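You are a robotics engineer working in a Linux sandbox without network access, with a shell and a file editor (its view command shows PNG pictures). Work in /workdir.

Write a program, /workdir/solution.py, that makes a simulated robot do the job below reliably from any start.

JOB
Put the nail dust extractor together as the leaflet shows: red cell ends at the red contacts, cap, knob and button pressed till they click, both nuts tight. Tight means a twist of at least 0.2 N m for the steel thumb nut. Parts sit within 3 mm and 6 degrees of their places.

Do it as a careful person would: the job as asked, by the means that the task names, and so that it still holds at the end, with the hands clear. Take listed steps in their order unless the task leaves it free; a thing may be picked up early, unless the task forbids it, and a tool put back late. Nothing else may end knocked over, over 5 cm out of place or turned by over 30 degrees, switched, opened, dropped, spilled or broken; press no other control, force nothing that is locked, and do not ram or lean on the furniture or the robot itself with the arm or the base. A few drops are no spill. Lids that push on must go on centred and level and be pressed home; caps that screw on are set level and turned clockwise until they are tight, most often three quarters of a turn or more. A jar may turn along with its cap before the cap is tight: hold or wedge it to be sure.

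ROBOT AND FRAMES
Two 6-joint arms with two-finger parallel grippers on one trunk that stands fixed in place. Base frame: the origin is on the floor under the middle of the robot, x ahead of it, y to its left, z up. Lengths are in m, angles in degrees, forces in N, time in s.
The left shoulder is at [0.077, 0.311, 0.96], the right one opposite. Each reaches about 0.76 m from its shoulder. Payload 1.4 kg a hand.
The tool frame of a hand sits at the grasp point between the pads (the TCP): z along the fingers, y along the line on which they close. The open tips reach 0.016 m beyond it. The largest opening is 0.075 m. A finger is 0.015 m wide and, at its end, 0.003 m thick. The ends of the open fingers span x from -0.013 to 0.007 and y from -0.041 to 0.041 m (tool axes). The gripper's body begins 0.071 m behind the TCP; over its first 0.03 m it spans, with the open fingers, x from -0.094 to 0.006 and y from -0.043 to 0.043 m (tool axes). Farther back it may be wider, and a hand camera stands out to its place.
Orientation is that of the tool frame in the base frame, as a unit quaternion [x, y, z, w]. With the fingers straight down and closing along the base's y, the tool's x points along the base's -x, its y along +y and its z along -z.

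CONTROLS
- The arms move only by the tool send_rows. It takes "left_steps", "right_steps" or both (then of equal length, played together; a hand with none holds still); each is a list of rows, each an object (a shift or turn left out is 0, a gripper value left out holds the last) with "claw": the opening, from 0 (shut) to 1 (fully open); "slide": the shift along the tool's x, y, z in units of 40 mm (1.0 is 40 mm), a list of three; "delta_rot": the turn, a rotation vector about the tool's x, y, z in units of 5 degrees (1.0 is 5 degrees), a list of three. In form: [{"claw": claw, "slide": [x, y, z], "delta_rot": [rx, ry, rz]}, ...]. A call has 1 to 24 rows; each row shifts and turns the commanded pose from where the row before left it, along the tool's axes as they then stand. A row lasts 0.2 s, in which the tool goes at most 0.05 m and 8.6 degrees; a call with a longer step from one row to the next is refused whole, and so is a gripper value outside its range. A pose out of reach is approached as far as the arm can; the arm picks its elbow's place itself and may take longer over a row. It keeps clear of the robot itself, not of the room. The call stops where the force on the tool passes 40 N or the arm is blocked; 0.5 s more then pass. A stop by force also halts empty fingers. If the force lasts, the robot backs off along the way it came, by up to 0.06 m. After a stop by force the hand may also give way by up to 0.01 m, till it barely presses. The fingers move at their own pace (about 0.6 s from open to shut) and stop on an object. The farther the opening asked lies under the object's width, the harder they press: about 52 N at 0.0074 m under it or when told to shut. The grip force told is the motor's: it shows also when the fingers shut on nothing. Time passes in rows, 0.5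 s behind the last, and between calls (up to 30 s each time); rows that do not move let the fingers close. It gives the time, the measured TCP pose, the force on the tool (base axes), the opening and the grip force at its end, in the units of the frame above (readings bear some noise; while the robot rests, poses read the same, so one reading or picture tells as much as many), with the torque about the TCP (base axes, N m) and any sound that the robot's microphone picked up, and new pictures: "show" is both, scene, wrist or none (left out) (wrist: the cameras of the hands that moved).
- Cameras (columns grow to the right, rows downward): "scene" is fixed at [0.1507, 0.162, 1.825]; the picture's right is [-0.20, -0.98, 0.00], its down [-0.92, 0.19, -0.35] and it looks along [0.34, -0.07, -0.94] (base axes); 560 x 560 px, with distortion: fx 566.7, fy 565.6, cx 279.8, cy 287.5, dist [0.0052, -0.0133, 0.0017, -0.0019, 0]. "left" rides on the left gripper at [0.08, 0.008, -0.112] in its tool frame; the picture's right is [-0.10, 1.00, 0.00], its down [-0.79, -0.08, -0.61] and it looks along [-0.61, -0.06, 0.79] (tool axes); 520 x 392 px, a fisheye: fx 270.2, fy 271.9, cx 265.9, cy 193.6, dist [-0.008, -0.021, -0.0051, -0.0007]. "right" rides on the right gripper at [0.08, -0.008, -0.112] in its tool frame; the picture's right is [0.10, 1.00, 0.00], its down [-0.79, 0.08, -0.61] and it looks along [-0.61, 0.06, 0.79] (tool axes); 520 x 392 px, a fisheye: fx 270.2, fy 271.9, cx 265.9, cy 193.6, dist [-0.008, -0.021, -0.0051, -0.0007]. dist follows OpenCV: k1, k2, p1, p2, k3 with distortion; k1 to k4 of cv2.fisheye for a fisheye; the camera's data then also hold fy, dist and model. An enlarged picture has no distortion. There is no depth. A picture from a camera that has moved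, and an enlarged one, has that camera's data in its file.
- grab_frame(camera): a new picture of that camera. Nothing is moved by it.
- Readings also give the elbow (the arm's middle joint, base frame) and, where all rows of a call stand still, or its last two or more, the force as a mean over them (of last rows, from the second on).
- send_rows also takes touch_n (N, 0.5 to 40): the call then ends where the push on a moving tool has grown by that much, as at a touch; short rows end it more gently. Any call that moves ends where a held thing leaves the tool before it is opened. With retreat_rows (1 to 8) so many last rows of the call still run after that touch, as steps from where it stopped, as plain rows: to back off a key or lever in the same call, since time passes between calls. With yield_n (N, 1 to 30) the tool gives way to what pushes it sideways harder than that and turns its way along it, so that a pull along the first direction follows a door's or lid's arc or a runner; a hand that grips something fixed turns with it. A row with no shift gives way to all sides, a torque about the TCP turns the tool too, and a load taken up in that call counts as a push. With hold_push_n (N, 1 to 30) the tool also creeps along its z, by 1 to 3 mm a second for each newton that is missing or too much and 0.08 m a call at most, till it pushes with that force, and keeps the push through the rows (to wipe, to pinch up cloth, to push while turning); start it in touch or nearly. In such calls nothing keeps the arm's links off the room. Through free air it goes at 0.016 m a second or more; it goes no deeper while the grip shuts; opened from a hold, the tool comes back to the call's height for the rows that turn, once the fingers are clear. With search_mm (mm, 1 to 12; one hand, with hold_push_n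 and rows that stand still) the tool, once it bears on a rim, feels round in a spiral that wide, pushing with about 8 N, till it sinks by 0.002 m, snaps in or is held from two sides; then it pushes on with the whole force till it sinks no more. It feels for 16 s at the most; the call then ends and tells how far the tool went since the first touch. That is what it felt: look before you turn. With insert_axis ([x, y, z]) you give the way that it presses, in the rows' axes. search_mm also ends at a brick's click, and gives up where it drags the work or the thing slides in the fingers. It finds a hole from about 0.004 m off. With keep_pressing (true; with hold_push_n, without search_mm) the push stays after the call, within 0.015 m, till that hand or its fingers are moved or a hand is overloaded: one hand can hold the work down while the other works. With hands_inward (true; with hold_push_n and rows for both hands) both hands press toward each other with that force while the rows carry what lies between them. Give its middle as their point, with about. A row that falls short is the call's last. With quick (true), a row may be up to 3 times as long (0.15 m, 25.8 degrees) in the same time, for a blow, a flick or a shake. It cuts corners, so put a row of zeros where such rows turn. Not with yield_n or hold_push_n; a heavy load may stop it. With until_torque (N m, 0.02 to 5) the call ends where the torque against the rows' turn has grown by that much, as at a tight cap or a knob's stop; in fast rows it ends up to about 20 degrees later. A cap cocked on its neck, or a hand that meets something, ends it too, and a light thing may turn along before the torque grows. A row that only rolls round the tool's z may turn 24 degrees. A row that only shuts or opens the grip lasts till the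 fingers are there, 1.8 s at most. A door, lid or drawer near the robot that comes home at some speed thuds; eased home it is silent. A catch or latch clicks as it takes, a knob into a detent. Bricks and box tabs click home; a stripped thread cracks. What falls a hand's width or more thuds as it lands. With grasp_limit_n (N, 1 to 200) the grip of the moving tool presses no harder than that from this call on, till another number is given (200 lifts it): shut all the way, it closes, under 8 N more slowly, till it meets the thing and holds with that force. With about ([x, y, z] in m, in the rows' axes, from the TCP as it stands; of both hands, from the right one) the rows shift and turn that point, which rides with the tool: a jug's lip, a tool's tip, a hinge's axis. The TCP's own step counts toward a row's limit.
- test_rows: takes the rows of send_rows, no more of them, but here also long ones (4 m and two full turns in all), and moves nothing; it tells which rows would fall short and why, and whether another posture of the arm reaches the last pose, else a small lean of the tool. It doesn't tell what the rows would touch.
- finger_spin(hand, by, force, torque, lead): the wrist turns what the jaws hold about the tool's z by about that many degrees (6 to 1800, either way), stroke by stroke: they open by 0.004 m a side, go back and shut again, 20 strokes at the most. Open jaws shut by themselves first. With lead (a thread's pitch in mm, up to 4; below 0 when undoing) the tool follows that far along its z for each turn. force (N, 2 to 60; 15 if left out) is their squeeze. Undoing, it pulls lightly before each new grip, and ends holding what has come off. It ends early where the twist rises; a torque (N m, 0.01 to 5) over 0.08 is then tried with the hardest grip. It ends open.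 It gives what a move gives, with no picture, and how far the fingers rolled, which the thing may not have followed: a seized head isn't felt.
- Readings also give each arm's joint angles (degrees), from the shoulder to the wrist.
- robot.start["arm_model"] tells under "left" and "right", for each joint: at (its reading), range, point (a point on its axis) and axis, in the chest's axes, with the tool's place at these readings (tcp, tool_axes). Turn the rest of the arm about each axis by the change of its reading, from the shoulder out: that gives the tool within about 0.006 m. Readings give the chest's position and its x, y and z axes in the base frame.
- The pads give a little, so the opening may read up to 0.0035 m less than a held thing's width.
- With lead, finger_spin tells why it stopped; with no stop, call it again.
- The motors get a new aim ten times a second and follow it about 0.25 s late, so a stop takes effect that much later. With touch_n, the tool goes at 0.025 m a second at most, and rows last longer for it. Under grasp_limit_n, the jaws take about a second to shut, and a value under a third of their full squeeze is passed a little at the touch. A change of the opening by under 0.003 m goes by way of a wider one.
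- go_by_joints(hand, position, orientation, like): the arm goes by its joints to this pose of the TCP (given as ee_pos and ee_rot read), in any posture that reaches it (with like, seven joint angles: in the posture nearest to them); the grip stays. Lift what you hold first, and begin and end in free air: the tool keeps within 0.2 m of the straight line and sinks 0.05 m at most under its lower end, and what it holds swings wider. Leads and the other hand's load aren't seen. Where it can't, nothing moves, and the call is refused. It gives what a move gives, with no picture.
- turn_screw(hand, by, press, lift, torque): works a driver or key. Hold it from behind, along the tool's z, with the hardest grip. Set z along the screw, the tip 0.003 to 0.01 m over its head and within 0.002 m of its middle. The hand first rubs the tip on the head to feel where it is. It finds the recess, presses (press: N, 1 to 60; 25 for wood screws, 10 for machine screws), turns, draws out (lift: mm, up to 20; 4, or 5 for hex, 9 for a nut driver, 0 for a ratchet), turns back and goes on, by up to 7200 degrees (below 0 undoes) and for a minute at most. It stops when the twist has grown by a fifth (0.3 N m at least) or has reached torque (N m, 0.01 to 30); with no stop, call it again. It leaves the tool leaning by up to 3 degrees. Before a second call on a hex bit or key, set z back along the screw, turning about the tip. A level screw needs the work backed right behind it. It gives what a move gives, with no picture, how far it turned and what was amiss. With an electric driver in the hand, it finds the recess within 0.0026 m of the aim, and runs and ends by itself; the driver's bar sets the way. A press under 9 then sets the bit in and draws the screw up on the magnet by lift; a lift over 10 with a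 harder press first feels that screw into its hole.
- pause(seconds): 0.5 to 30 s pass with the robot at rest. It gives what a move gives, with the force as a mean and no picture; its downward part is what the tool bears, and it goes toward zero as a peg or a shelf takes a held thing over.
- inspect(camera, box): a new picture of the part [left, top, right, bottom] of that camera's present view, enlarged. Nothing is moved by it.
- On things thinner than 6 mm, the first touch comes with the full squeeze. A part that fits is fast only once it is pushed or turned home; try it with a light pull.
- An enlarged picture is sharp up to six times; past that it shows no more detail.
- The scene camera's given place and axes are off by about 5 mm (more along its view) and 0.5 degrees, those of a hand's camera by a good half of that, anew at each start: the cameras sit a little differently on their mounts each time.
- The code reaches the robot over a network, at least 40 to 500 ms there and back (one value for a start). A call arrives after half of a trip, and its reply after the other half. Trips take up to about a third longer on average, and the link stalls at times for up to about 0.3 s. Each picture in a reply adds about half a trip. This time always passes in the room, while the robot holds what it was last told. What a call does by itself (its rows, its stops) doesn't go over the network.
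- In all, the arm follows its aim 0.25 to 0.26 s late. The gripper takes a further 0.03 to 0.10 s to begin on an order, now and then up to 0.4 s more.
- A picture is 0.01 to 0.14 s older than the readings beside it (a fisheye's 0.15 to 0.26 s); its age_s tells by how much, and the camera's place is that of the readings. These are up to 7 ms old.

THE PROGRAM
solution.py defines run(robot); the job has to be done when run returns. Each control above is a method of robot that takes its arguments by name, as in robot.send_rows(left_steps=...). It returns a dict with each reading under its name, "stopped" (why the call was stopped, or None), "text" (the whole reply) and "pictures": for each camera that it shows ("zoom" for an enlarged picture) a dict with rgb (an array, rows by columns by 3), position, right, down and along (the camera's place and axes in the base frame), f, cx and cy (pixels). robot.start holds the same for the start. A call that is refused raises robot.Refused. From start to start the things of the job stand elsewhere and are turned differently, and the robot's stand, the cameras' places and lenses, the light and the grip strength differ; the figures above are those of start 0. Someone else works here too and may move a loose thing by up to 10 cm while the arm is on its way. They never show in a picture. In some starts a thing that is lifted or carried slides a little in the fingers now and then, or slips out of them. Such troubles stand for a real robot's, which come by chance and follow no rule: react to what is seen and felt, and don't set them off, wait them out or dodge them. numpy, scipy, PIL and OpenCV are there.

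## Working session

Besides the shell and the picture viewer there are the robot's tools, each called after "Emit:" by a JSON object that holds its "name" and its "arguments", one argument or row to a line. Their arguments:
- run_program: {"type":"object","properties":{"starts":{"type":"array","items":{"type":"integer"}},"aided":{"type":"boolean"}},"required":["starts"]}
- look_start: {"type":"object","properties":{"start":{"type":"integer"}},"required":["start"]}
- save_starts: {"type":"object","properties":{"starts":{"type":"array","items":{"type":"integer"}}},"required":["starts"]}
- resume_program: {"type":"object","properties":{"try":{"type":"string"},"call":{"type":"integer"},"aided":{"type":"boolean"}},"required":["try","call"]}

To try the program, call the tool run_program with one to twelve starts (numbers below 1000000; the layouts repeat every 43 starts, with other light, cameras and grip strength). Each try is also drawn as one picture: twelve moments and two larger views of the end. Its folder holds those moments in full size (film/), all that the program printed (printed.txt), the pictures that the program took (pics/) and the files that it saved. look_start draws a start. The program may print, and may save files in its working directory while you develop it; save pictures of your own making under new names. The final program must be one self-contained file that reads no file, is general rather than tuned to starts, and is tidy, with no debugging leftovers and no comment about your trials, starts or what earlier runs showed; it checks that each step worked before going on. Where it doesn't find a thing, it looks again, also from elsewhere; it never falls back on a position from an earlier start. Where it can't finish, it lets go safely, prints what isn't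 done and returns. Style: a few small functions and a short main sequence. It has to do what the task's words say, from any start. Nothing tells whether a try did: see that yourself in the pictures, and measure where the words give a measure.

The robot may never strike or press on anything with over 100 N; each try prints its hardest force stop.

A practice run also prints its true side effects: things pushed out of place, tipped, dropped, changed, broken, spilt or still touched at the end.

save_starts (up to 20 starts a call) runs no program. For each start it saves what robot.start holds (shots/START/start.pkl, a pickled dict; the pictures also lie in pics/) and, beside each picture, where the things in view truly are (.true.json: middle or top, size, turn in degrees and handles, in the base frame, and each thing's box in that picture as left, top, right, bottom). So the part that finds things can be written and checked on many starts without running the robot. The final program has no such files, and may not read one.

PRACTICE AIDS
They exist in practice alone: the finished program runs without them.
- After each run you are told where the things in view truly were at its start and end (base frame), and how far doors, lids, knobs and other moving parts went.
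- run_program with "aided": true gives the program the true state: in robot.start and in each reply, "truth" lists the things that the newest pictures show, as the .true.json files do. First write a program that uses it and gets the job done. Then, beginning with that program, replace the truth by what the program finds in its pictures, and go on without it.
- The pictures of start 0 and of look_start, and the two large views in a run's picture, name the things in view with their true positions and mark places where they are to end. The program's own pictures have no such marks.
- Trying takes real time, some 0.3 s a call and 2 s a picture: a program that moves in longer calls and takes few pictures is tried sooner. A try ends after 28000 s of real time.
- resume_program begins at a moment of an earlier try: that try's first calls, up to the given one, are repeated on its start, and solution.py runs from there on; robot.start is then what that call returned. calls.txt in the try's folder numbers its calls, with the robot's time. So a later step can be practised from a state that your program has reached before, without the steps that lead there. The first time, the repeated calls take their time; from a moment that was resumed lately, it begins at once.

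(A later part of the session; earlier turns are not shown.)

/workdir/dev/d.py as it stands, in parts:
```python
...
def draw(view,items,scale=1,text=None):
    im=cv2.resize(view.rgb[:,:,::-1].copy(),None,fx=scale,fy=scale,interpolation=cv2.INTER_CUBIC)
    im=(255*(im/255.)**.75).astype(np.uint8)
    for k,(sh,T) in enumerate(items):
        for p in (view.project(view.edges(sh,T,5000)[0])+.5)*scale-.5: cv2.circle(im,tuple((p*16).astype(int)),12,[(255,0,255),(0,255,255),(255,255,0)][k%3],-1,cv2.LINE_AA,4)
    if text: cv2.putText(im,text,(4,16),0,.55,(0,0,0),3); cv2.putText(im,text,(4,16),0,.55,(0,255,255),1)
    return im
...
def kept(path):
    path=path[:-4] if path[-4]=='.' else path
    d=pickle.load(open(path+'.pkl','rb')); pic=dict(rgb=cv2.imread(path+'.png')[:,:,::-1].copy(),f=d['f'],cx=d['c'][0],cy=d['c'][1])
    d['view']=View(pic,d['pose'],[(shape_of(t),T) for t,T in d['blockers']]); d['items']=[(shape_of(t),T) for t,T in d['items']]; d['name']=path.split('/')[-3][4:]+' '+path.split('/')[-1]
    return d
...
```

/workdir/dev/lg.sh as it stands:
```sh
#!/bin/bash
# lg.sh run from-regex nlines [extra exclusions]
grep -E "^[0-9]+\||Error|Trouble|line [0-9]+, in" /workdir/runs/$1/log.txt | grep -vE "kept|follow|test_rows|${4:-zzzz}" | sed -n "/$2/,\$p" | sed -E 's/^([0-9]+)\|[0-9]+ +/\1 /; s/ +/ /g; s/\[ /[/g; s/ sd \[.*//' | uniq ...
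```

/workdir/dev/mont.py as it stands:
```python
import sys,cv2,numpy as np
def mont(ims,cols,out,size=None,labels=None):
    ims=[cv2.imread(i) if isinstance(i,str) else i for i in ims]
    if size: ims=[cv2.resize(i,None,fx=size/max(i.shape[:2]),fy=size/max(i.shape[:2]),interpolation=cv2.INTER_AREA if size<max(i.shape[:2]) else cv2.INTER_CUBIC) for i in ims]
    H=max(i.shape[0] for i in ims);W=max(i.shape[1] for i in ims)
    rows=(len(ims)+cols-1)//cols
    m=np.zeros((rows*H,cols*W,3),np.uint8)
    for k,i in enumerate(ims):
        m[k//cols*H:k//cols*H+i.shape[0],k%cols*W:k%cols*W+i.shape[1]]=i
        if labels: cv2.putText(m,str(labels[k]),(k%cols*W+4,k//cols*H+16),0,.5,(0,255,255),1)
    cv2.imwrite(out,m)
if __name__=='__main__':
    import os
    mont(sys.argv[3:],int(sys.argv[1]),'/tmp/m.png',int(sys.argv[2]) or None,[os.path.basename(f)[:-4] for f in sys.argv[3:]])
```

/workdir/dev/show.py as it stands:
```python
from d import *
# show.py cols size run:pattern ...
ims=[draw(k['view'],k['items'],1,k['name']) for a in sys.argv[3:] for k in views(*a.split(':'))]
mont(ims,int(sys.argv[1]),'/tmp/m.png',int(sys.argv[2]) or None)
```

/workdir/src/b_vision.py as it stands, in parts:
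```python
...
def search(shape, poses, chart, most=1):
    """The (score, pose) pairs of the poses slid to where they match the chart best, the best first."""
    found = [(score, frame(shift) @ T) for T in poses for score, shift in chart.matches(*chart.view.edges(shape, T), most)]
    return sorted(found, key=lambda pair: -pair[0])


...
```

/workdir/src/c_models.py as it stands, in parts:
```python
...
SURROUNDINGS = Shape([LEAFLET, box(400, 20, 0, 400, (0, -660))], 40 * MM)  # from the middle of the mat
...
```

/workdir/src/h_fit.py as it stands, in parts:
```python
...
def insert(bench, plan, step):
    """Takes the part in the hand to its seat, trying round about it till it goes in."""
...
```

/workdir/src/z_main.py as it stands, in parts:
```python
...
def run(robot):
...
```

```bash
cd /workdir; cat > dev/sm.sh <<'E'
#!/bin/bash
# sm.sh run [from-regex] [n]: summary of a run
grep -E "=====|TROUBLE|GIVEN|plan |stock|STOP|Error|nudge|DONE" /workdir/runs/$1/log.txt | sed -n "/${2:-.}/,\$p" | sed -E 's/^([0-9]+)\|[0-9]+ +/\1 /; s/ +/ /g; s/\[ /[/g; s/\.0,/,/g; s/\. / /g' | cut -c1-${W:-110} | head -${3:-60}
E
chmod +x dev/sm.sh; W=130 dev/sm.sh 014_start9 . 30; grep -m1 stock runs/014_start9/log.txt; dev/lg.sh 014_start9 '===== motor' 24
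```

```text
32 ===== motor
53 stock [('filter', [219, 313, 763.0], np.float64(0.45)), ('filter', [223, 50, 758.0], np.float64(0.42)), ('wrist rest', [482, 36
53 GIVEN UP the motor cannot be taken
53 ===== fan
53 plan fan left seats cost 0.39 tilt 15.00 26 50 42 [1 15 140 13 -11 -37.] [-40 59 57 49 -4 -11.]
98 ===== cap
125 stock [('filter', [494, 366, 744.0], np.float64(0.5)), ('filter', [224, -59, 761.0], np.float64(0.44)), ('button', [297, 219, 
125 GIVEN UP no cap is found
125 ===== cell
145 stock [('filter', [223, 31, 755.0], np.float64(0.43)), ('filter', [219, 271, 763.0], np.float64(0.42)), ('wrist rest', [482, 3
145 GIVEN UP no cell is found
145 ===== cell
173 stock [('filter', [495, 365, 741.0], np.float64(0.49)), ('button', [297, 217, 742.0], np.float64(0.59)), ('washer', [283, 137,
173 GIVEN UP no cell is found
173 ===== knob
193 stock [('filter', [223, 17, 754.0], np.float64(0.42)), ('filter', [224, -71, 765.0], np.float64(0.42)), ('wrist rest', [483, 3
193 plan knob left seats cost 0.15 tilt 10.00 23.60 47.60 39.60 [22 29 122 9 11 21.] [-55 56 64 49 -2 -4.]
200 plan knob left seats cost 0.06 tilt 10.00 23.60 47.60 39.60 [26 28 123 8 0 4.] [-55 56 64 49 -2 -4.]
206 plan knob left seats cost 0.06 tilt 10.00 23.60 47.60 39.60 [26 28 124 7 -1 4.] [-55 56 64 49 -2 -4.]
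212 plan knob left seats cost 0.06 tilt 10.00 23.60 47.60 39.60 [26 28 124 7 -0 4.] [-55 56 64 49 -2 -4.]
218 plan knob left seats cost 0.06 tilt 10.00 23.60 47.60 39.60 [26 27 125 7 -0 4.] [-55 56 64 49 -2 -4.]
224 plan knob left seats cost 0.06 tilt 10.00 23.60 47.60 39.60 [25 28 124 7 0 4.] [-55 56 64 49 -2 -4.]
230 plan knob left seats cost 0.06 tilt 10.00 23.60 47.60 39.60 [26 28 124 7 -1 4.] [-55 56 64 49 -2 -4.]
236 plan knob left seats cost 0.06 tilt 10.00 23.60 47.60 39.60 [26 28 124 7 -0 4.] [-55 56 64 49 -2 -4.]
242 plan knob left seats cost 0.06 tilt 10.00 23.60 47.60 39.60 [26 28 124 7 -0 4.] [-55 56 64 49 -2 -4.]
248 plan knob left seats cost 0.06 tilt 10.00 23.60 47.60 39.60 [26 28 124 7 -0 4.] [-55 56 64 49 -2 -4.]
254 plan knob left seats cost 0.06 tilt 10.00 23.60 47.60 39.60 [26 28 124 7 -1 4.] [-55 56 64 49 -2 -4.]
260 plan knob left seats cost 0.06 tilt 10.00 23.60 47.60 39.60 [26 28 124 7 -0 4.] [-55 56 64 49 -2 -4.]
266 GIVEN UP the knob could not be fitted
266 ===== button
53|25 stock [('filter', [219.0, 313.0, 763.0], np.float64(0.45)), ('filter', [223.0, 50.0, 758.0], np.float64(0.42)), ('wrist rest', [482.0, 362.0, 740.0], np.float64(0.49)), ('fan', [318.0, 300.0, 745.0], np.float64(0.67)), ('motor', [386.0, 456.0, 739.0], np.float64(0.66)), ('button', [297.0, 216.0, 741.0], np.float64(0.68)), ('washer', [282.0, 134.0, 749.0], np.float64(0.7))]
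32 ===== motor
32 checkpoint 32
35 no viewpoint [0.21 -0.03 0.74]
45 no viewpoint [0.21 -0.03 0.74]
53 stock [('filter', [219.0, 313.0, 763.0], np.float64(0.45)), ('filter', [223.0, 50.0, 758.0], np.float64(0.42)), ('wrist rest', [482.0, 362.0, 740.0
53 GIVEN UP the motor cannot be taken
53 ===== fan
53 checkpoint 53
53 plan fan left seats cost 0.39 tilt 15.00 26 50 42 [1. 15. 140. 13. -11. -37.] [-40. 59. 57. 49. -4. -11.]
57 relocated fan 0.64 [-1.68 1.61 0.03 0.74 -0.34 0.76] z 744.69 tilt 0.95
59 relocated fan 0.44 [-0.07 -0.46 -0.06 0.47 0.19 0.14] z 744.63 tilt 0.51
62 between fan 0.62 [-0.16 0.46 0.16 0.33 -0.12 0.11]
62 mend 0 [0. 1.23 0. -0.02 0.51 -0.55] tilt [-0.47 -0.16] dz -5.18 [1.15 1.05 0.85]
63 mend 1 [0. 1.21 0. -0.06 -0.06 -0.59] tilt [-0.64 -0.15] dz -5.02 [1.15 1.23 0.85]
64 sink 1.21 [-0.08 1.28 -0. 0.03 0.07 -0.04]
65 mend 0 [0. 0.01 0. -0.11 -0.01 -0.48] tilt [-0.76 -0.13] dz -0.00 [1.15 1.23 0.85]
65 closing at [-0.63 -0.46 0.04 0.67 0.3 0.47]
66 closed 24.60 26
69 housing left 0.63 [0.63 1.1 0.85 -0.13 0.09 0.06]
70 held fan 0.62 [-0.36 -0.39 0.75 -1.37 1.19 2.01]
73 seat 0.64 [-0.72 -0.49 -0.17 0.03 -0.03 -0.02]
73 mend 0 [0. -0.31 0. 0.18 0.2 0.17] tilt [-0.16 -0.1 ] dz 2.66 [1.15 1.23 0.85]
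74 mend 1 [0. -0.37 0. 0.12 0.23 0.24] tilt [-0.39 0.1 ] dz 3.21 [1.24 1.29 0.85]
75 mend 2 [0. -0.39 0. -0.13 0.1 0.23] tilt [-0.46 0.15] dz 3.38 [1.14 1.28 0.85]
```

```bash
cd /workdir && ls -l --time-style=+%T runs/014_start*/solution.py runs/014_start*/log.txt | cut -c24-; tail -1 runs/014_start19/log.txt | cut -c1-60; cd dev && python show.py 4 380 '014_start9:0[12][0-9]_survey' && ls ../runs/014_start9/views | grep png | head -24 | tr '\n' ' '
```

```text
t  77669 01:18:04 runs/014_start13/log.txt
t  74250 00:35:27 runs/014_start13/solution.py
t 136446 02:08:33 runs/014_start19/log.txt
t  74250 00:35:27 runs/014_start19/solution.py
t  50510 00:59:41 runs/014_start9/log.txt
t  74250 00:35:27 runs/014_start9/solution.py
1519|231 checkpoint 1519
001_scene.png 002_scene.png 003_mat.png 004_fingers.png 005_housing.png 006_housing.png 007_housing.png 008_housing.png 009_fingers.png 010_housing.png 011_housing.png 012_housing.png 013_housing.png 014_survey.png 015_survey.png 016_survey.png 017_survey.png 018_survey.png 019_survey.png 020_survey.png 021_survey.png 022_relocate_fan.png 023_relocate_fan.png 024_between_fan.png 
```

View /tmp/m.png

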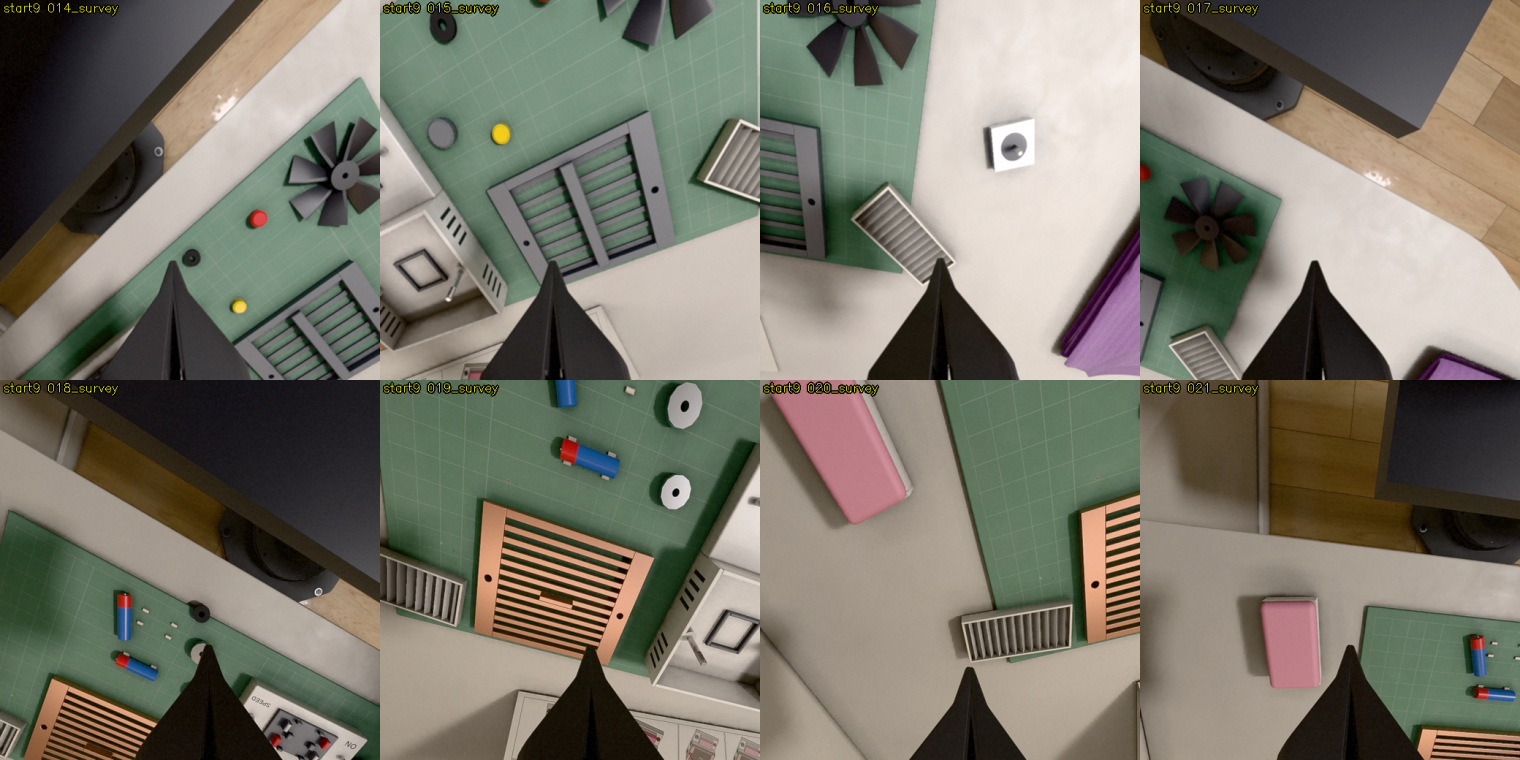

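```bash
cd /workdir
python - <<'E'
import sys; sys.path.insert(0,'/workdir/dev')
from d import *
print(SURROUNDINGS.hull[:,0].round().tolist())
E
dev/lg.sh 014_start9 '^200|193.*plan' 14 stock; echo; dev/sm.sh 014_start13 . 200 | grep -v stock | awk '{k=$2 $3 $4 $5; if(k!=p) print; p=k}' | cut -c1-100 | head -50;  echo; dev/sm.sh 014_start19 . 300 | grep -v stock | awk '{k=$2 $3 $4 $5; if(k!=p) print; p=k}' | cut -c1-100 | head -60
```

```text
[[420.0, 330.0], [196.0, 330.0], [-400.0, -640.0], [-400.0, -680.0], [400.0, -680.0], [420.0, -330.0]]

29 ===== motor
54 plan motor right seats cost 1.95 tilt 10.00 38 62 54 [69 55 72 48 4 25.] [32 59 62 53 -4 -34.]
91 ===== fan
91 plan fan left seats cost 0.60 tilt 15.00 26 50 42 [22 13 144 16 2 33.] [-40 60 55 51 -2 -11.]
189 GIVEN UP the fan could not be fitted
189 ===== cap
189 GIVEN UP the cap cannot be taken
189 ===== cell
189 plan cell right RESTS cost 6.35 tilt 5.00 14 38 24 [22 19 140 25 1 7.] [47 70 45 67 6 -95.]
213 plan cell left seats cost 0.72 tilt 5.00 14 38 24 [-32 36 107 32 -0 -13.] [-54 46 82 48 -2 -36.]
278 ===== cell
309 GIVEN UP no cell is found
309 ===== knob
309 GIVEN UP the knob cannot be taken
309 ===== button
309 plan button left seats cost 0.22 tilt 5.00 17 41 33 [-27 11 146 18 -7 -48.] [-44 39 96 40 1 -1.]
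350 ===== wrist rest
373 GIVEN UP no wrist rest is found
373 ===== frame
373 plan frame left seats cost 0.73 tilt 20.00 13 37 29 [-16 40 101 20 7 16.] [-41 54 59 51 14 40.]
407 ===== filter
407 plan filter left seats cost 1.65 tilt 5.00 54 75 64 [13 50 82 49 -6 -84.] [-37 54 56 66 4 38.]
463 plan filter right seats cost 3.82 tilt 10.00 54 75 64 [16 -5 160 19 11 72.] [38 53 59 63 -5 -40.
472 plan filter left seats cost 2.99 tilt 20.00 54 75 64 [-70 50 76 35 -6 -18.] [-40 43 76 45 14 38.
481 plan filter right seats cost 3.65 tilt 10.00 54 75 64 [26 -1 158 15 7 61.] [38 53 59 63 -5 -40.]
490 plan filter left seats cost 3.00 tilt 20.00 54 75 64 [-70 50 77 34 -6 -18.] [-40 43 76 45 14 38.
499 GIVEN UP the filter could not be fitted
499 ===== filter
499 plan filter right seats cost 3.16 tilt 10.00 54 75 64 [28 1 156 18 4 60.] [28 55 55 63 -3 -30.]
574 GIVEN UP the filter could not be fitted
574 ===== grille
606 GIVEN UP no grille is found
606 ===== washer
606 plan washer left seats cost 1.29 tilt 10.00 19 43 24 [-35 31 118 20 2 20.] [-33 50 62 58 1 3.]
625 plan washer right seats cost 4.01 tilt 20.00 19 35 24 [65 30 126 0 -6 28.] [39 55 54 53 3 3.]
632 TROUBLE the right arm was stopped: out of reach
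636 plan washer right seats cost 4.00 tilt 20.00 19 35 24 [65 30 126 1 -5 28.] [39 55 54 53 3 3.]
684 ===== washer
684 GIVEN UP the washer cannot be taken
684 ===== nut
684 plan nut left seats cost 0.46 tilt 10.00 25.50 49.50 41.50 [10 17 142 21 -2 -70.] [-33 50 61 59 
756 GIVEN UP the nut could not be fitted
756 ===== nut
756 plan nut left seats cost 2.09 tilt 30.00 25.50 49.50 41.50 [5 8 153 7 29 68.] [-46 53 59 38 1 1.
832 GIVEN UP the nut could not be fitted

29 ===== motor
54 plan motor left RESTS cost 4.42 tilt 30.00 38 62 62 [-20 21 145 13 -24 83.] [-21 53 89 65 10 -19.
62 GIVEN UP the motor cannot be taken
62 ===== fan
62 plan fan left seats cost 0.68 tilt 10.00 26 50 42 [5 7 150 18 5 61.] [-34 56 62 52 -2 2.]
109 ===== cap
109 plan cap left seats cost 0.58 tilt 15.00 16 40 32 [-17 28 122 23 7 64.] [-34 50 72 43 -1 7.]
325 left STOP stopped in row 14 (left hand): the arm was blocked (hand on something outside); the co
325 TROUBLE the left arm was stopped: stopped in row 14 (left hand): the arm was blocked (hand on so
335 plan cap left seats cost 0.21 tilt 15.00 16 40 32 [-19 25 128 12 -1 6.] [-35 50 72 43 -1 7.]
558 left STOP stopped in row 14 (left hand): the arm was blocked; the commanded pose is now the meas
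558 TROUBLE the left arm was stopped: stopped in row 14 (left hand): the arm was blocked; the comman
570 plan cap left seats cost 0.21 tilt 15.00 16 40 32 [-18 25 128 12 -1 6.] [-34 50 72 43 -1 7.]
721 left STOP stopped in row 14 (left hand): the arm was blocked (hand on something outside); the co
721 TROUBLE the left arm was stopped: stopped in row 14 (left hand): the arm was blocked (hand on so
733 plan cap left seats cost 0.21 tilt 15.00 16 40 32 [-18 25 129 11 -1 6.] [-34 50 72 43 -1 7.]
947 left STOP stopped in row 14 (left hand): the arm was blocked (hand on something outside); the co
947 TROUBLE the left arm was stopped: stopped in row 14 (left hand): the arm was blocked (hand on so
957 plan cap left seats cost 0.21 tilt 15.00 16 40 32 [-18 25 127 13 -1 5.] [-34 50 72 43 -1 7.]
996 left STOP stopped in row 14 (left hand): the force on the tool passed its limit at 40 N (the rea
996 TROUBLE the left arm was stopped: stopped in row 14 (left hand): the force on the tool passed it
1000 GIVEN UP the cap is not seen in the fingers
1000 ===== cell
1031 plan cell right seats cost 2.07 tilt 10.00 14 38 24 [34 29 128 35 -1 -4.] [56 60 59 71 -7 34.]
1074 ===== cell
1099 GIVEN UP no cell is found
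1099 ===== knob
1099 GIVEN UP the knob cannot be taken
1099 ===== button
1099 plan button left seats cost 0.55 tilt 5.00 17 41 33 [-12 15 146 18 0 73.] [-37 33 107 35 -2 -6.
1149 ===== wrist rest
1180 GIVEN UP no wrist rest is found
1180 ===== frame
1180 plan frame left seats cost 0.17 tilt 10.00 13 37 29 [-8 45 92 33 0 10.] [-34 55 58 58 4 35.]
1217 ===== filter
1217 plan filter left seats cost 0.79 tilt 10.00 54 75 64 [21 50 80 43 -2 24.] [-29 54 57 60 3 31.]
1256 GIVEN UP the filter could not be fitted
1256 ===== filter
1256 plan filter left seats cost 1.06 tilt 20.00 54 75 64 [15 34 110 17 8 28.] [-41 46 71 47 11 41.]
1286 plan filter right seats cost 2.47 tilt 20.00 54 75 64 [60 26 120 19 7 28.] [39 44 75 47 -14 -37
1306 TROUBLE the fingers have missed the filter
1310 plan filter right seats cost 2.71 tilt 10.00 54 70 64 [58 34 110 32 9 30.] [38 50 64 60 -8 -37.
1346 GIVEN UP the filter could not be fitted
1346 ===== grille
1371 GIVEN UP no grille is found
1371 ===== washer
1371 plan washer left seats cost 1.27 tilt 5.00 19 43 24 [9 30 121 25 -8 23.] [-27 49 64 61 -2 -1.]
1433 ===== washer
1433 plan washer right seats cost 2.80 tilt 10.00 19 43 24 [63 37 108 32 -1 25.] [32 51 60 60 -2 -2.
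1480 ===== nut
1480 plan nut left seats cost 0.89 tilt 5.00 25.50 41.50 41.50 [-64 52 81 50 6 -25.] [-33 52 58 72 2
```

```bash
cd /workdir && L() { grep -E "^[0-9]+\|" runs/$1/log.txt | awk -F'|' -v a=$2 -v b=$3 '$1>=a && $1<=b' | grep -vE "kept|follow|stock|mend|checkpoint|${4:-zzz}" | sed -E 's/^([0-9]+)\|[0-9]+ +/\1 /; s/ +/ /g; s/\[ /[/g; s/ sd \[.*//' | cut -c1-${W:-110}; }; declare -f L > dev/L.sh; L 014_start9 194 213; echo; L 014_start13 92 112; echo;  L 014_start13 408 482; echo; L 014_start13 685 700
```

```text
200 relocated knob 0.47 [-2.42 -1.62 -0.15 -6.65 -3. -1.19] z 745.98 tilt 9.30
200 plan knob left seats cost 0.06 tilt 10.00 23.60 47.60 39.60 [26. 28. 123. 8. 0. 4.] [-55. 56. 64. 49. -2. 
206 relocated knob 0.43 [0.23 -1.07 0.14 -0.68 -0.97 -0.18] z 746.13 tilt 9.87
206 plan knob left seats cost 0.06 tilt 10.00 23.60 47.60 39.60 [26. 28. 124. 7. -1. 4.] [-55. 56. 64. 49. -2.
212 relocated knob 0.46 [0.57 0. 0.11 0.39 -0.09 0.06] z 746.24 tilt 10.10
212 plan knob left seats cost 0.06 tilt 10.00 23.60 47.60 39.60 [26. 28. 124. 7. -0. 4.] [-55. 56. 64. 49. -2.

96 relocated fan 0.58 [3.05 1.39 -0.98 0.66 -1.39 0.68] z 743.44 tilt 7.82
101 relocated fan 0.69 [-2.33 -2.03 0.43 -0.49 1.27 -0.79] z 743.87 tilt 8.46
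101 plan fan left seats cost 0.61 tilt 15.00 26 50 42 [22. 13. 144. 16. 2. 33.] [-40. 60. 55. 51. -2. -11.]
104 relocated fan 0.57 [2.49 1.55 -0.51 0.49 -1.15 0.72] z 743.37 tilt 7.83
109 relocated fan 0.69 [-1.88 -2.01 0.66 -0.57 1. -0.83] z 744.02 tilt 8.51
109 plan fan left seats cost 0.60 tilt 15.00 26 50 42 [22. 13. 144. 15. 2. 33.] [-40. 60. 55. 51. -2. -11.]
112 relocated fan 0.59 [1.67 1.8 -0.62 0.46 -1.04 0.83] z 743.40 tilt 7.93

411 relocated filter 0.70 [-0.1 -0.41 0.71 -0.25 0.92 -0.27] z 743.62 tilt 2.69
413 relocated filter 0.54 [0.93 -1.9 -0.68 -2.9 0.86 -0.15] z 742.94 tilt 3.02
416 between filter 0.73 [0.26 0.45 -0.05 -2.96 0.7 0.08]
418 sink 0.80 [-0.04 0.73 0.02 -0.01 0.04 -0.02]
422 sink 0.15 [-0.08 0.28 -0.01 0.01 0.07 0.12]
423 closing at [0.61 -0.88 -0.23 0.29 0.2 -0.24]
424 closed 53.20 54
427 housing left 0.57 [-0.19 0.47 -0.88 0.11 -0.04 0.01]
428 held filter 0.73 [1.81 -0.53 -0.03 -1.36 -2.52 -0.83]
431 seat 0.62 [-0.05 -0.83 -2.62 0.17 0.81 -0.03]
435 seat 0.64 [-0.53 -0.67 -0.87 0.34 0.32 0.01]
436 sink 1.56 [-0.05 0.42 -0.54 0.38 -0.01 0.03]
442 housing left 0.54 [-0.33 0.12 0.04 0.04 -0. -0.18]
443 placed filter 0.63 [-0.74 0.64 6.39 -0.37 -0.53 1.08]
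443 plan filter left seats cost 2.70 tilt 20.00 54 75 64 [-67. 43. 90. 34. -5. -22.] [-40. 43. 76. 45. 14. 38.
448 relocated filter 0.55 [0.51 -34.69 2.46 -3.95 1.32 0.2 ] z 759.37 tilt 2.31
448 plan filter left seats cost 2.69 tilt 20.00 54 75 64 [-68. 45. 88. 29. -7. -21.] [-40. 43. 76. 45. 14. 38.
452 relocated filter 0.53 [-0.19 -29.71 0.04 0.01 3.79 0.19] z 759.41 tilt 3.79
452 plan filter left seats cost 2.74 tilt 20.00 54 75 64 [-70. 50. 77. 34. -6. -19.] [-40. 43. 76. 45. 14. 38.
456 relocated filter 0.51 [0.63 -31.52 0.25 -0.42 1.87 0.01] z 759.66 tilt 1.92
456 plan filter left seats cost 2.73 tilt 20.00 54 75 64 [-71. 57. 63. 40. -6. -18.] [-40. 43. 76. 45. 14. 38.
460 relocated filter 0.51 [0.83 -35.25 0.5 -0.43 3.08 0.07] z 760.17 tilt 3.11
460 plan filter left seats cost 3.12 tilt 25.00 54 75 64 [-71. 61. 56. 38. -7. -16.] [-41. 40. 83. 38. 17. 39.
463 relocated filter 0.53 [-1.08 29.17 -2.01 1.55 -5.76 0.25] z 758.16 tilt 5.97
463 plan filter right seats cost 3.82 tilt 10.00 54 75 64 [16. -5. 160. 19. 11. 72.] [38. 53. 59. 63. -5. -40.
472 relocated filter 0.45 [-3.53 33.43 7.68 -2.59 4.28 0.14] z 765.84 tilt 1.80
472 plan filter left seats cost 2.99 tilt 20.00 54 75 64 [-70. 50. 76. 35. -6. -18.] [-40. 43. 76. 45. 14. 38.
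478 relocated filter 0.52 [4.26 -35.41 -3.63 -0.13 1.34 -0.58] z 762.21 tilt 1.34
478 plan filter left seats cost 2.70 tilt 20.00 54 75 64 [-71. 59. 59. 43. -6. -18.] [-40. 43. 76. 45. 14. 38.
481 relocated filter 0.52 [-0.18 30.09 -10.08 -0.16 -6.21 0.09] z 752.13 tilt 6.22
481 plan filter right seats cost 3.65 tilt 10.00 54 75 64 [26. -1. 158. 15. 7. 61.] [38. 53. 59. 63. -5. -40.]

689 relocated nut 0.45 [2.36 -4.57 5.54 -14.9 -3.87 0.5 ] z 750.57 tilt 8.92
689 plan nut left seats cost 0.16 tilt 10.00 25.50 49.50 41.50 [25. 16. 141. 19. -1. 36.] [-33. 50. 61. 59. 1.
696 relocated nut 0.67 [-3.28 1.53 -0.26 8.76 0.34 0.01] z 750.31 tilt 0.16
696 plan nut left seats cost 0.22 tilt 10.00 25.50 49.50 41.50 [19. 13. 144. 15. 7. 41.] [-33. 50. 61. 59. 1. 
```

```bash
cd /workdir && grep -E "^(19[4-9]|20[0-6])\|" runs/014_start9/log.txt | grep -E "kept" | awk '{print $1,$3}' | tr '\n' ' '; grep -E "^(9[4-9]|10[0-2]|41[01]|413|43[0-9]|44[0-8]|68[5-9]|69[0-6])\|" runs/014_start13/log.txt | grep -E "kept" | awk '{print $1,$3}' | tr '\n' ' '; cat > dev/at.py <<'E'
from d import *
import re
# at.py cols size run:callfrom-callto[:regex] ...
ims=[]
for a in sys.argv[3:]:
    run,rng,*pat=a.split(':'); lo,hi=map(int,(rng.split('-')*2)[:2])
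    for l in open(f'/workdir/runs/{run}/log.txt'):
        m=re.match(r'(\d+)\|\d+ +kept (\S+)',l)
        if m and lo<=int(m[1])<=hi and re.search(pat[0] if pat else '.',m[2]):
            k=kept(f'/workdir/runs/{run}/{m[2]}'); ims.append(draw(k['view'],k['items'],1,run[9:]+' #'+m[1]+' '+m[2][10:]))
print(len(ims)); mont(ims[:24],int(sys.argv[1]),'/tmp/m.png',int(sys.argv[2]) or None)
E
cd dev; python at.py 4 380 014_start9:194-200 014_start13:96-101 014_start13:435-443 014_start13:689-696
```

```text
197|106 views/075_relocate_knob 200|106 views/076_relocate_knob 203|106 views/077_relocate_knob 206|106 views/078_relocate_knob 96|30 views/032_relocate_fan 98|30 views/033_relocate_fan 101|31 views/034_relocate_fan 411|94 views/135_relocate_filter 413|95 views/136_relocate_filter 431|95 views/140_seat_wide 431|95 views/141_seat 435|95 views/142_seat_wide 435|95 views/143_seat 442|96 views/144_housing 443|96 views/145_placed_filter 447|100 views/146_relocate_filter 448|100 views/147_relocate_filter 689|268 views/221_relocate_nut 693|270 views/222_relocate_nut 696|270 views/223_relocate_nut 12
```

View /tmp/m.png

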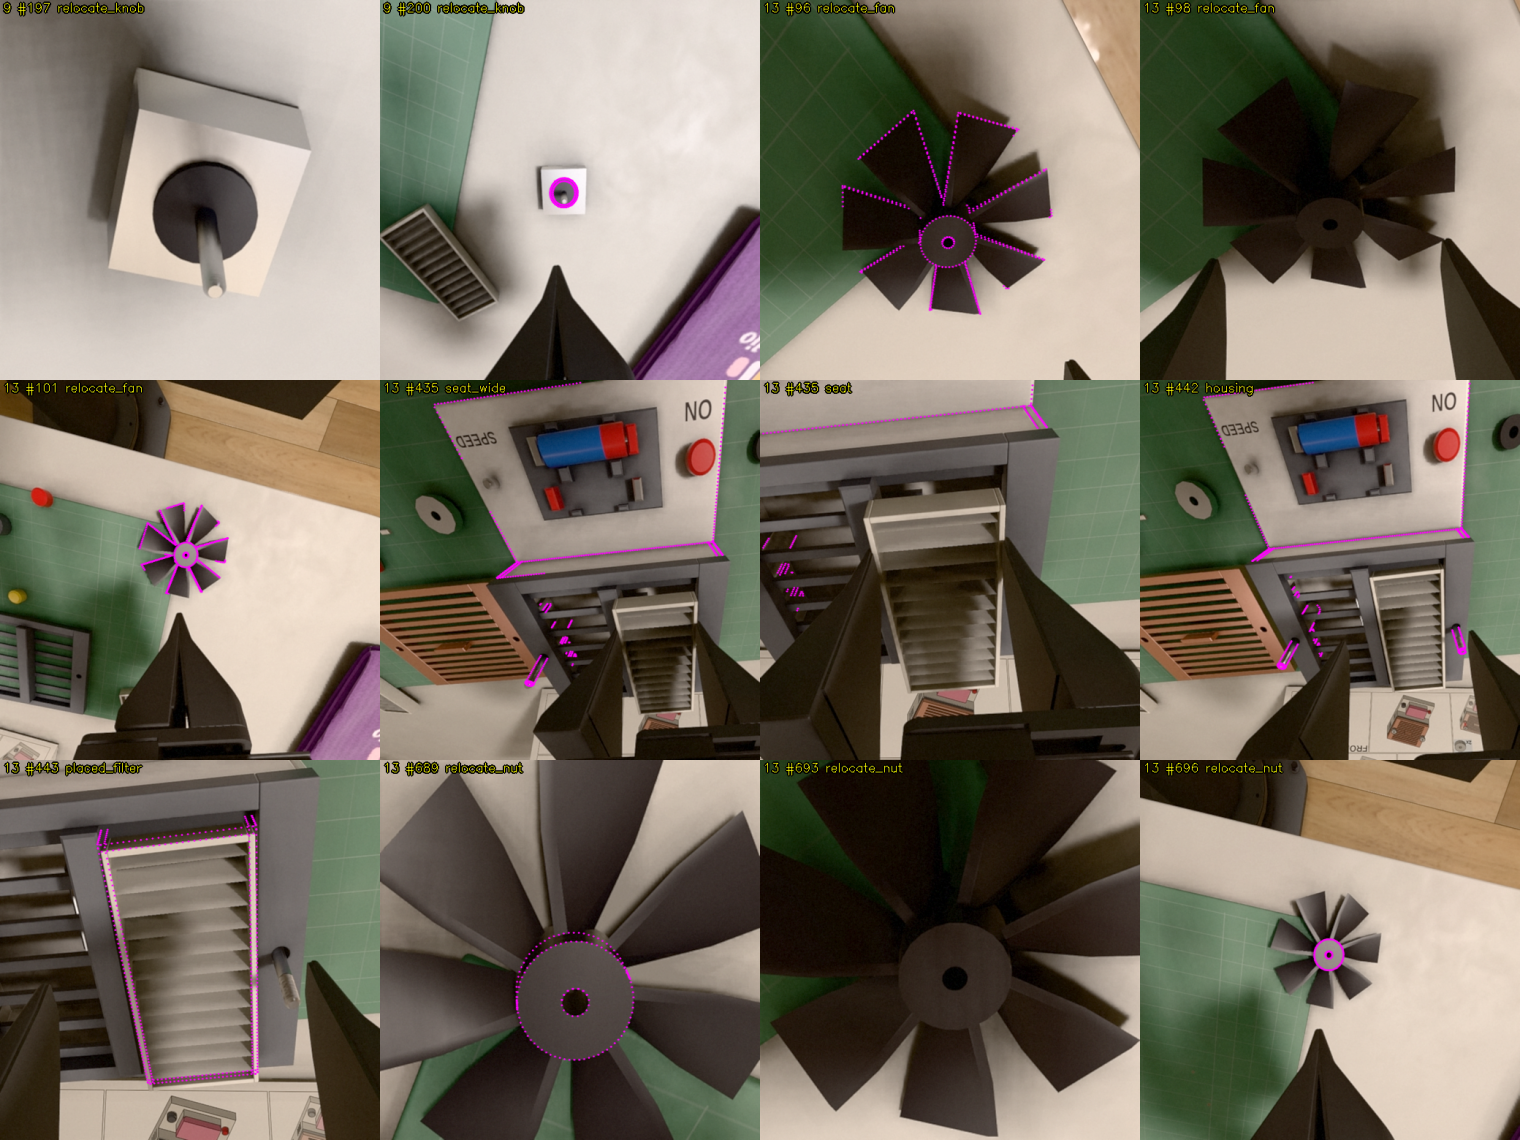

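```bash
cd /workdir; . dev/L.sh; L 014_start19 1218 1252; cd dev;  python at.py 3 520 014_start13:416-428 014_start19:1228-1250:'held|placed|seat$'
```

```text
1221 relocated filter 0.63 [-4.62 2.48 -0.2 1.46 -0.62 0.28] z 747.11 tilt 3.07
1223 relocated filter 0.45 [23.53 22.1 -3.53 -4.8 1.53 -0.16] z 743.58 tilt 5.04
1223 plan filter left seats cost 0.79 tilt 10.00 54 75 64 [23. 58. 66. 49. -2. 23.] [-29. 54. 57. 60. 3. 31.]
1226 relocated filter 0.74 [-23.07 -21.1 3.23 1.04 -0.84 0.19] z 746.81 tilt 3.82
1226 plan filter left seats cost 0.80 tilt 10.00 54 75 64 [20. 47. 85. 38. 2. 25.] [-29. 54. 57. 60. 3. 31.]
1229 relocated filter 0.65 [-25.22 -26.28 1.62 -3.25 0.42 -0.16] z 748.42 tilt 3.28
1229 plan filter left seats cost 0.81 tilt 10.00 54 75 64 [18. 41. 96. 33. 3. 27.] [-29. 54. 57. 60. 3. 31.]
1232 relocated filter 0.64 [24.72 24.71 -1.77 -2.75 -0.16 0.07] z 746.65 tilt 2.75
1232 plan filter left seats cost 0.80 tilt 10.00 54 75 64 [20. 47. 85. 38. 2. 25.] [-29. 54. 57. 60. 3. 31.]
1235 relocated filter 0.65 [-24.82 -24.37 1.91 -3.83 -0.25 0.01] z 748.56 tilt 3.84
1235 plan filter left seats cost 0.81 tilt 10.00 54 75 64 [18. 41. 96. 33. 3. 27.] [-29. 54. 57. 60. 3. 31.]
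1238 relocated filter 0.64 [25.06 24.12 -1.73 -3.08 -0.61 0. ] z 746.84 tilt 3.14
1238 plan filter left seats cost 0.80 tilt 10.00 54 75 64 [20. 47. 85. 38. 2. 25.] [-29. 54. 57. 60. 3. 31.]
1241 relocated filter 0.65 [-25.02 -23.97 1.85 -3.7 0. 0.06] z 748.69 tilt 3.70
1241 plan filter left seats cost 0.81 tilt 10.00 54 75 64 [18. 41. 96. 33. 3. 27.] [-29. 54. 57. 60. 3. 31.]
1244 relocated filter 0.56 [24.11 22.48 -0.82 -2.01 -1.6 -0.05] z 747.86 tilt 2.57
1244 plan filter left seats cost 0.80 tilt 10.00 54 75 64 [20. 47. 86. 38. 2. 25.] [-29. 54. 57. 60. 3. 31.]
1247 relocated filter 0.65 [-24.29 -22.48 0.84 -3.5 0.04 0.03] z 748.70 tilt 3.50
1247 plan filter left seats cost 0.81 tilt 10.00 54 75 64 [18. 41. 96. 33. 3. 27.] [-29. 54. 57. 60. 3. 31.]
1250 relocated filter 0.64 [25.16 23.81 -1.72 -3.04 -0.43 -0.09] z 746.98 tilt 3.07
1250 plan filter left seats cost 0.80 tilt 10.00 54 75 64 [20. 47. 85. 38. 2. 25.] [-29. 54. 57. 60. 3. 31.]
3
```

View /tmp/m.png

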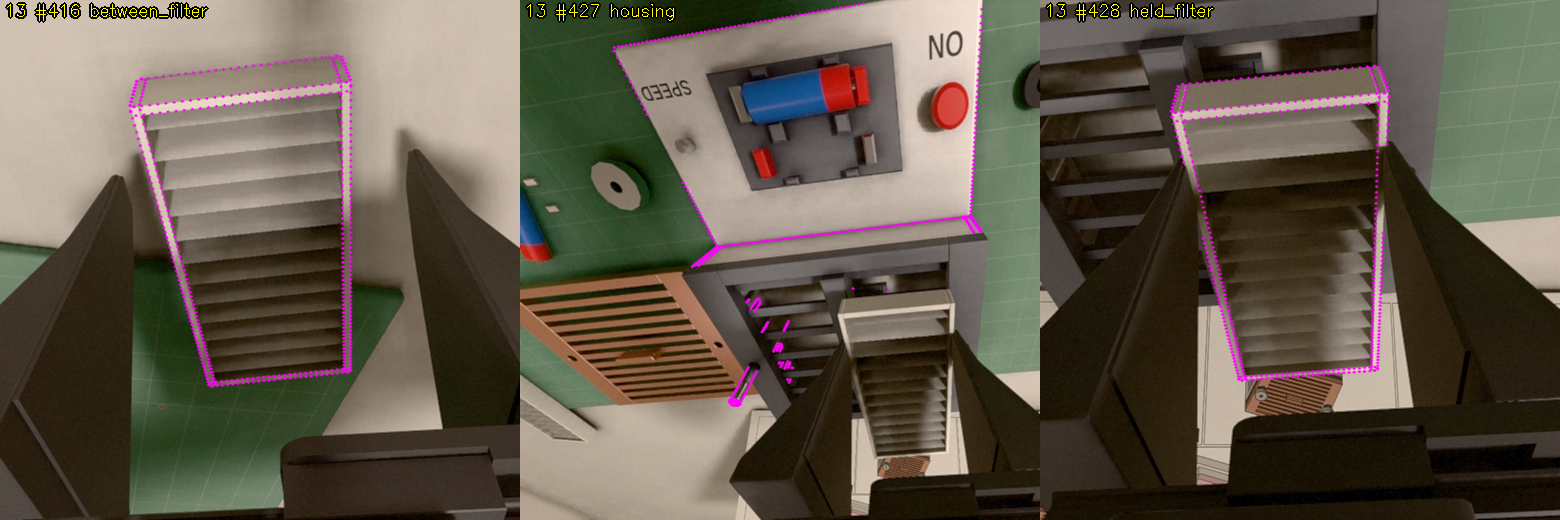

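```bash
cd /workdir; for r in 014_start13 014_start9 014_start19; do echo "# $r"; grep -E "^[0-9]+\|[0-9]+ +(=====|at |placed|TEXT|closed|put down|sink -)" runs/$r/log.txt | sed -E 's/^([0-9]+)\|[0-9]+ +/\1 /; s/ +/ /g; s/\[ /[/g; s/ sd \[.*//' | awk '/=====/{c=0; n=$0; next} {c++; if(c==1) printf "\n%s: ", n; if(c<=9){ if($2=="at") printf "(%s %s %s) ", $3,$4,$5; else if($2=="closed") printf "w%s ", $3; else {$1=""; printf "%s ", substr($0,1,62)}}}' | cut -c1-330; done
```

```text
# 014_start13

29 ===== motor: w37.00 ([-1.79 0.11 5.06) ([-1.7 0.21 1.66) ([-1.15 -0.41 1.69) ([-1.15 -0.41 1.69)  placed motor 0.67 [-1.06 -0.44 2.03 -0.07 0.52 -0.02] 
189 ===== cell: w12.90  put down [2.09 1.34 3.64 0. -0. -0.13] w12.90 ([1.18 -1.57 12.16) ([1.16 -1.73 12.) ([-1.2 1.94 4.59) ([-1.2 1.94 4.59) ([-0.81 1.48 1.92) ([-0.81 1.48 1.92) 
309 ===== button: w15.70 ([-0.25 0.38 9.29) ([-0.88 0.88 2.18)  TEXT heard: snap ([-0.17 0.77 1.37)  placed button 0.72 [-0.48 0.52 0.91 0.07 0.69 -1.82] 
373 ===== frame: w12.30  sink -0.42 [0.01 -0.05 0.14 -0.16 -0.02 0. ] ([-1.26 1.25 37.82) ([-1.26 1.25 37.82) ([-2.41 0.03 -1.55) ([-2.41 0.03 -1.55)  placed frame 0.54 [-1.06 0.78 0.2 0. -0.27 0.02] 
407 ===== filter: w53.20  placed filter 0.63 [-0.74 0.64 6.39 -0.37 -0.53 1.08] 
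606 ===== washer:  TEXT right hand out of reach, approached as far as the arm ca w17.60 ([0.27 -0.25 21.41) ([-0.18 -0.61 14.47) ([0.14 -0.62 -3.93) ([0.14 -0.62 -3.93)  placed washer 0.15 [-3.07 0.96 5.89 1.36 4.78 -0.32] 
# 014_start9

53 ===== fan: w24.60 ([-0.23 0.34 24.) ([-9.46 7.72 7.82) ([-7.17 4.97 -14.32) ([-7.17 4.97 -14.32)  placed fan 0.17 [-1.82 -0.87 -3.57 1.75 1.32 23.33] 
266 ===== button: w16.00 ([-0.39 -0.31 9.7) ([-1.91 -0.11 2.65)  TEXT heard: snap ([-1.5 -0.56 0.94)  placed button 0.72 [-0.31 0.54 0.82 0.04 0.58 -1.46] 
357 ===== filter: w53.30  sink -0.13 [-0.02 -0.11 -0.07 0.05 0.02 0.04]  placed filter 0.40 [0.74 -3.49 0.94 -2.05 3.36 -0.73] 
465 ===== washer: w16.90 ([-0.89 -0.83 20.45) ([-1.42 -0.6 10.29) ([-0.55 -1.39 3.78) ([-1.76 -0.29 -16.6) ([-1.76 -0.29 -16.6)  placed washer 0.19 [-0.24 0.77 -0.98 0.21 -3.91 1.82] 
# 014_start19

62 ===== fan: w23.10 ([-2.25 1.96 22.16) ([-2.25 1.96 22.16) ([-11.55 9.33 -13.3) ([-11.55 9.33 -13.3)  placed fan 0.13 [0.89 1.21 2.45 -0.97 -1.85 2.78] 
109 ===== cap: w14.90 ([-0.99 -0.08 5.07) ([-0.99 -0.08 5.07) ([-1.17 -0.63 6.92) ([-11.97 7.14 -11.11) ([0.17 -1.44 10.27) ([-11.49 6.42 -5.69)  sink -2.25 [0.07 -2.66 1.05 -0.8 0.08 0.02] ([1.45 2.33 -0.71) 
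1000 ===== cell: w13.00 ([-0.15 0.33 9.02) ([-0.78 -0.13 1.39) ([-0.22 0.1 1.6) ([-0.22 0.1 1.6)  placed cell 0.74 [-0.68 -0.59 3.25 0.3 1.06 0.2 ] 
1099 ===== button:  TEXT heard: thud w15.50 ([-1.02 0.44 7.64)  TEXT heard: snap ([-0.55 0.33 0.88) ([-0.28 0.26 0.76)  placed button 0.71 [-0.18 0.32 0.33 -0.01 0.66 -0.78] 
1180 ===== frame: w12.40 ([-1.34 -0.55 43.37) ([-1.34 -0.55 43.37) ([-1.53 -1.31 0.84) ([-1.53 -1.31 0.84)  placed frame 0.51 [0.52 -0.74 1.44 -0.44 -1.96 -0.48] 
1256 ===== filter: w53.10  placed filter 0.63 [-1.74 -0.64 7.16 -0.82 -1.98 -0.07] w0.00 
1371 ===== washer: w16.80 ([-0.23 -0.39 23.55) ([-3. 1.24 20.62) ([-0.45 0.23 20.61) ([-0.43 0.7 11.32) ([-0.44 0.76 3.41) ([-0.58 0.42 -13.27) ([-0.58 0.42 -13.27)  placed washer 0.18 [0.37 0.1 7.11 0.24 1.25 -2.11] 
1433 ===== washer: w17.60 ([-0.14 0.12 21.64) ([-1.76 0.17 12.31) ([-1.15 -0.68 -4.25) ([-1.15 -0.68 -4.25)  placed washer 0.25 [-1.6 -0.68 0.21 5.72 -0.14 1.12] 
1480 ===== nut: w23.30 
```

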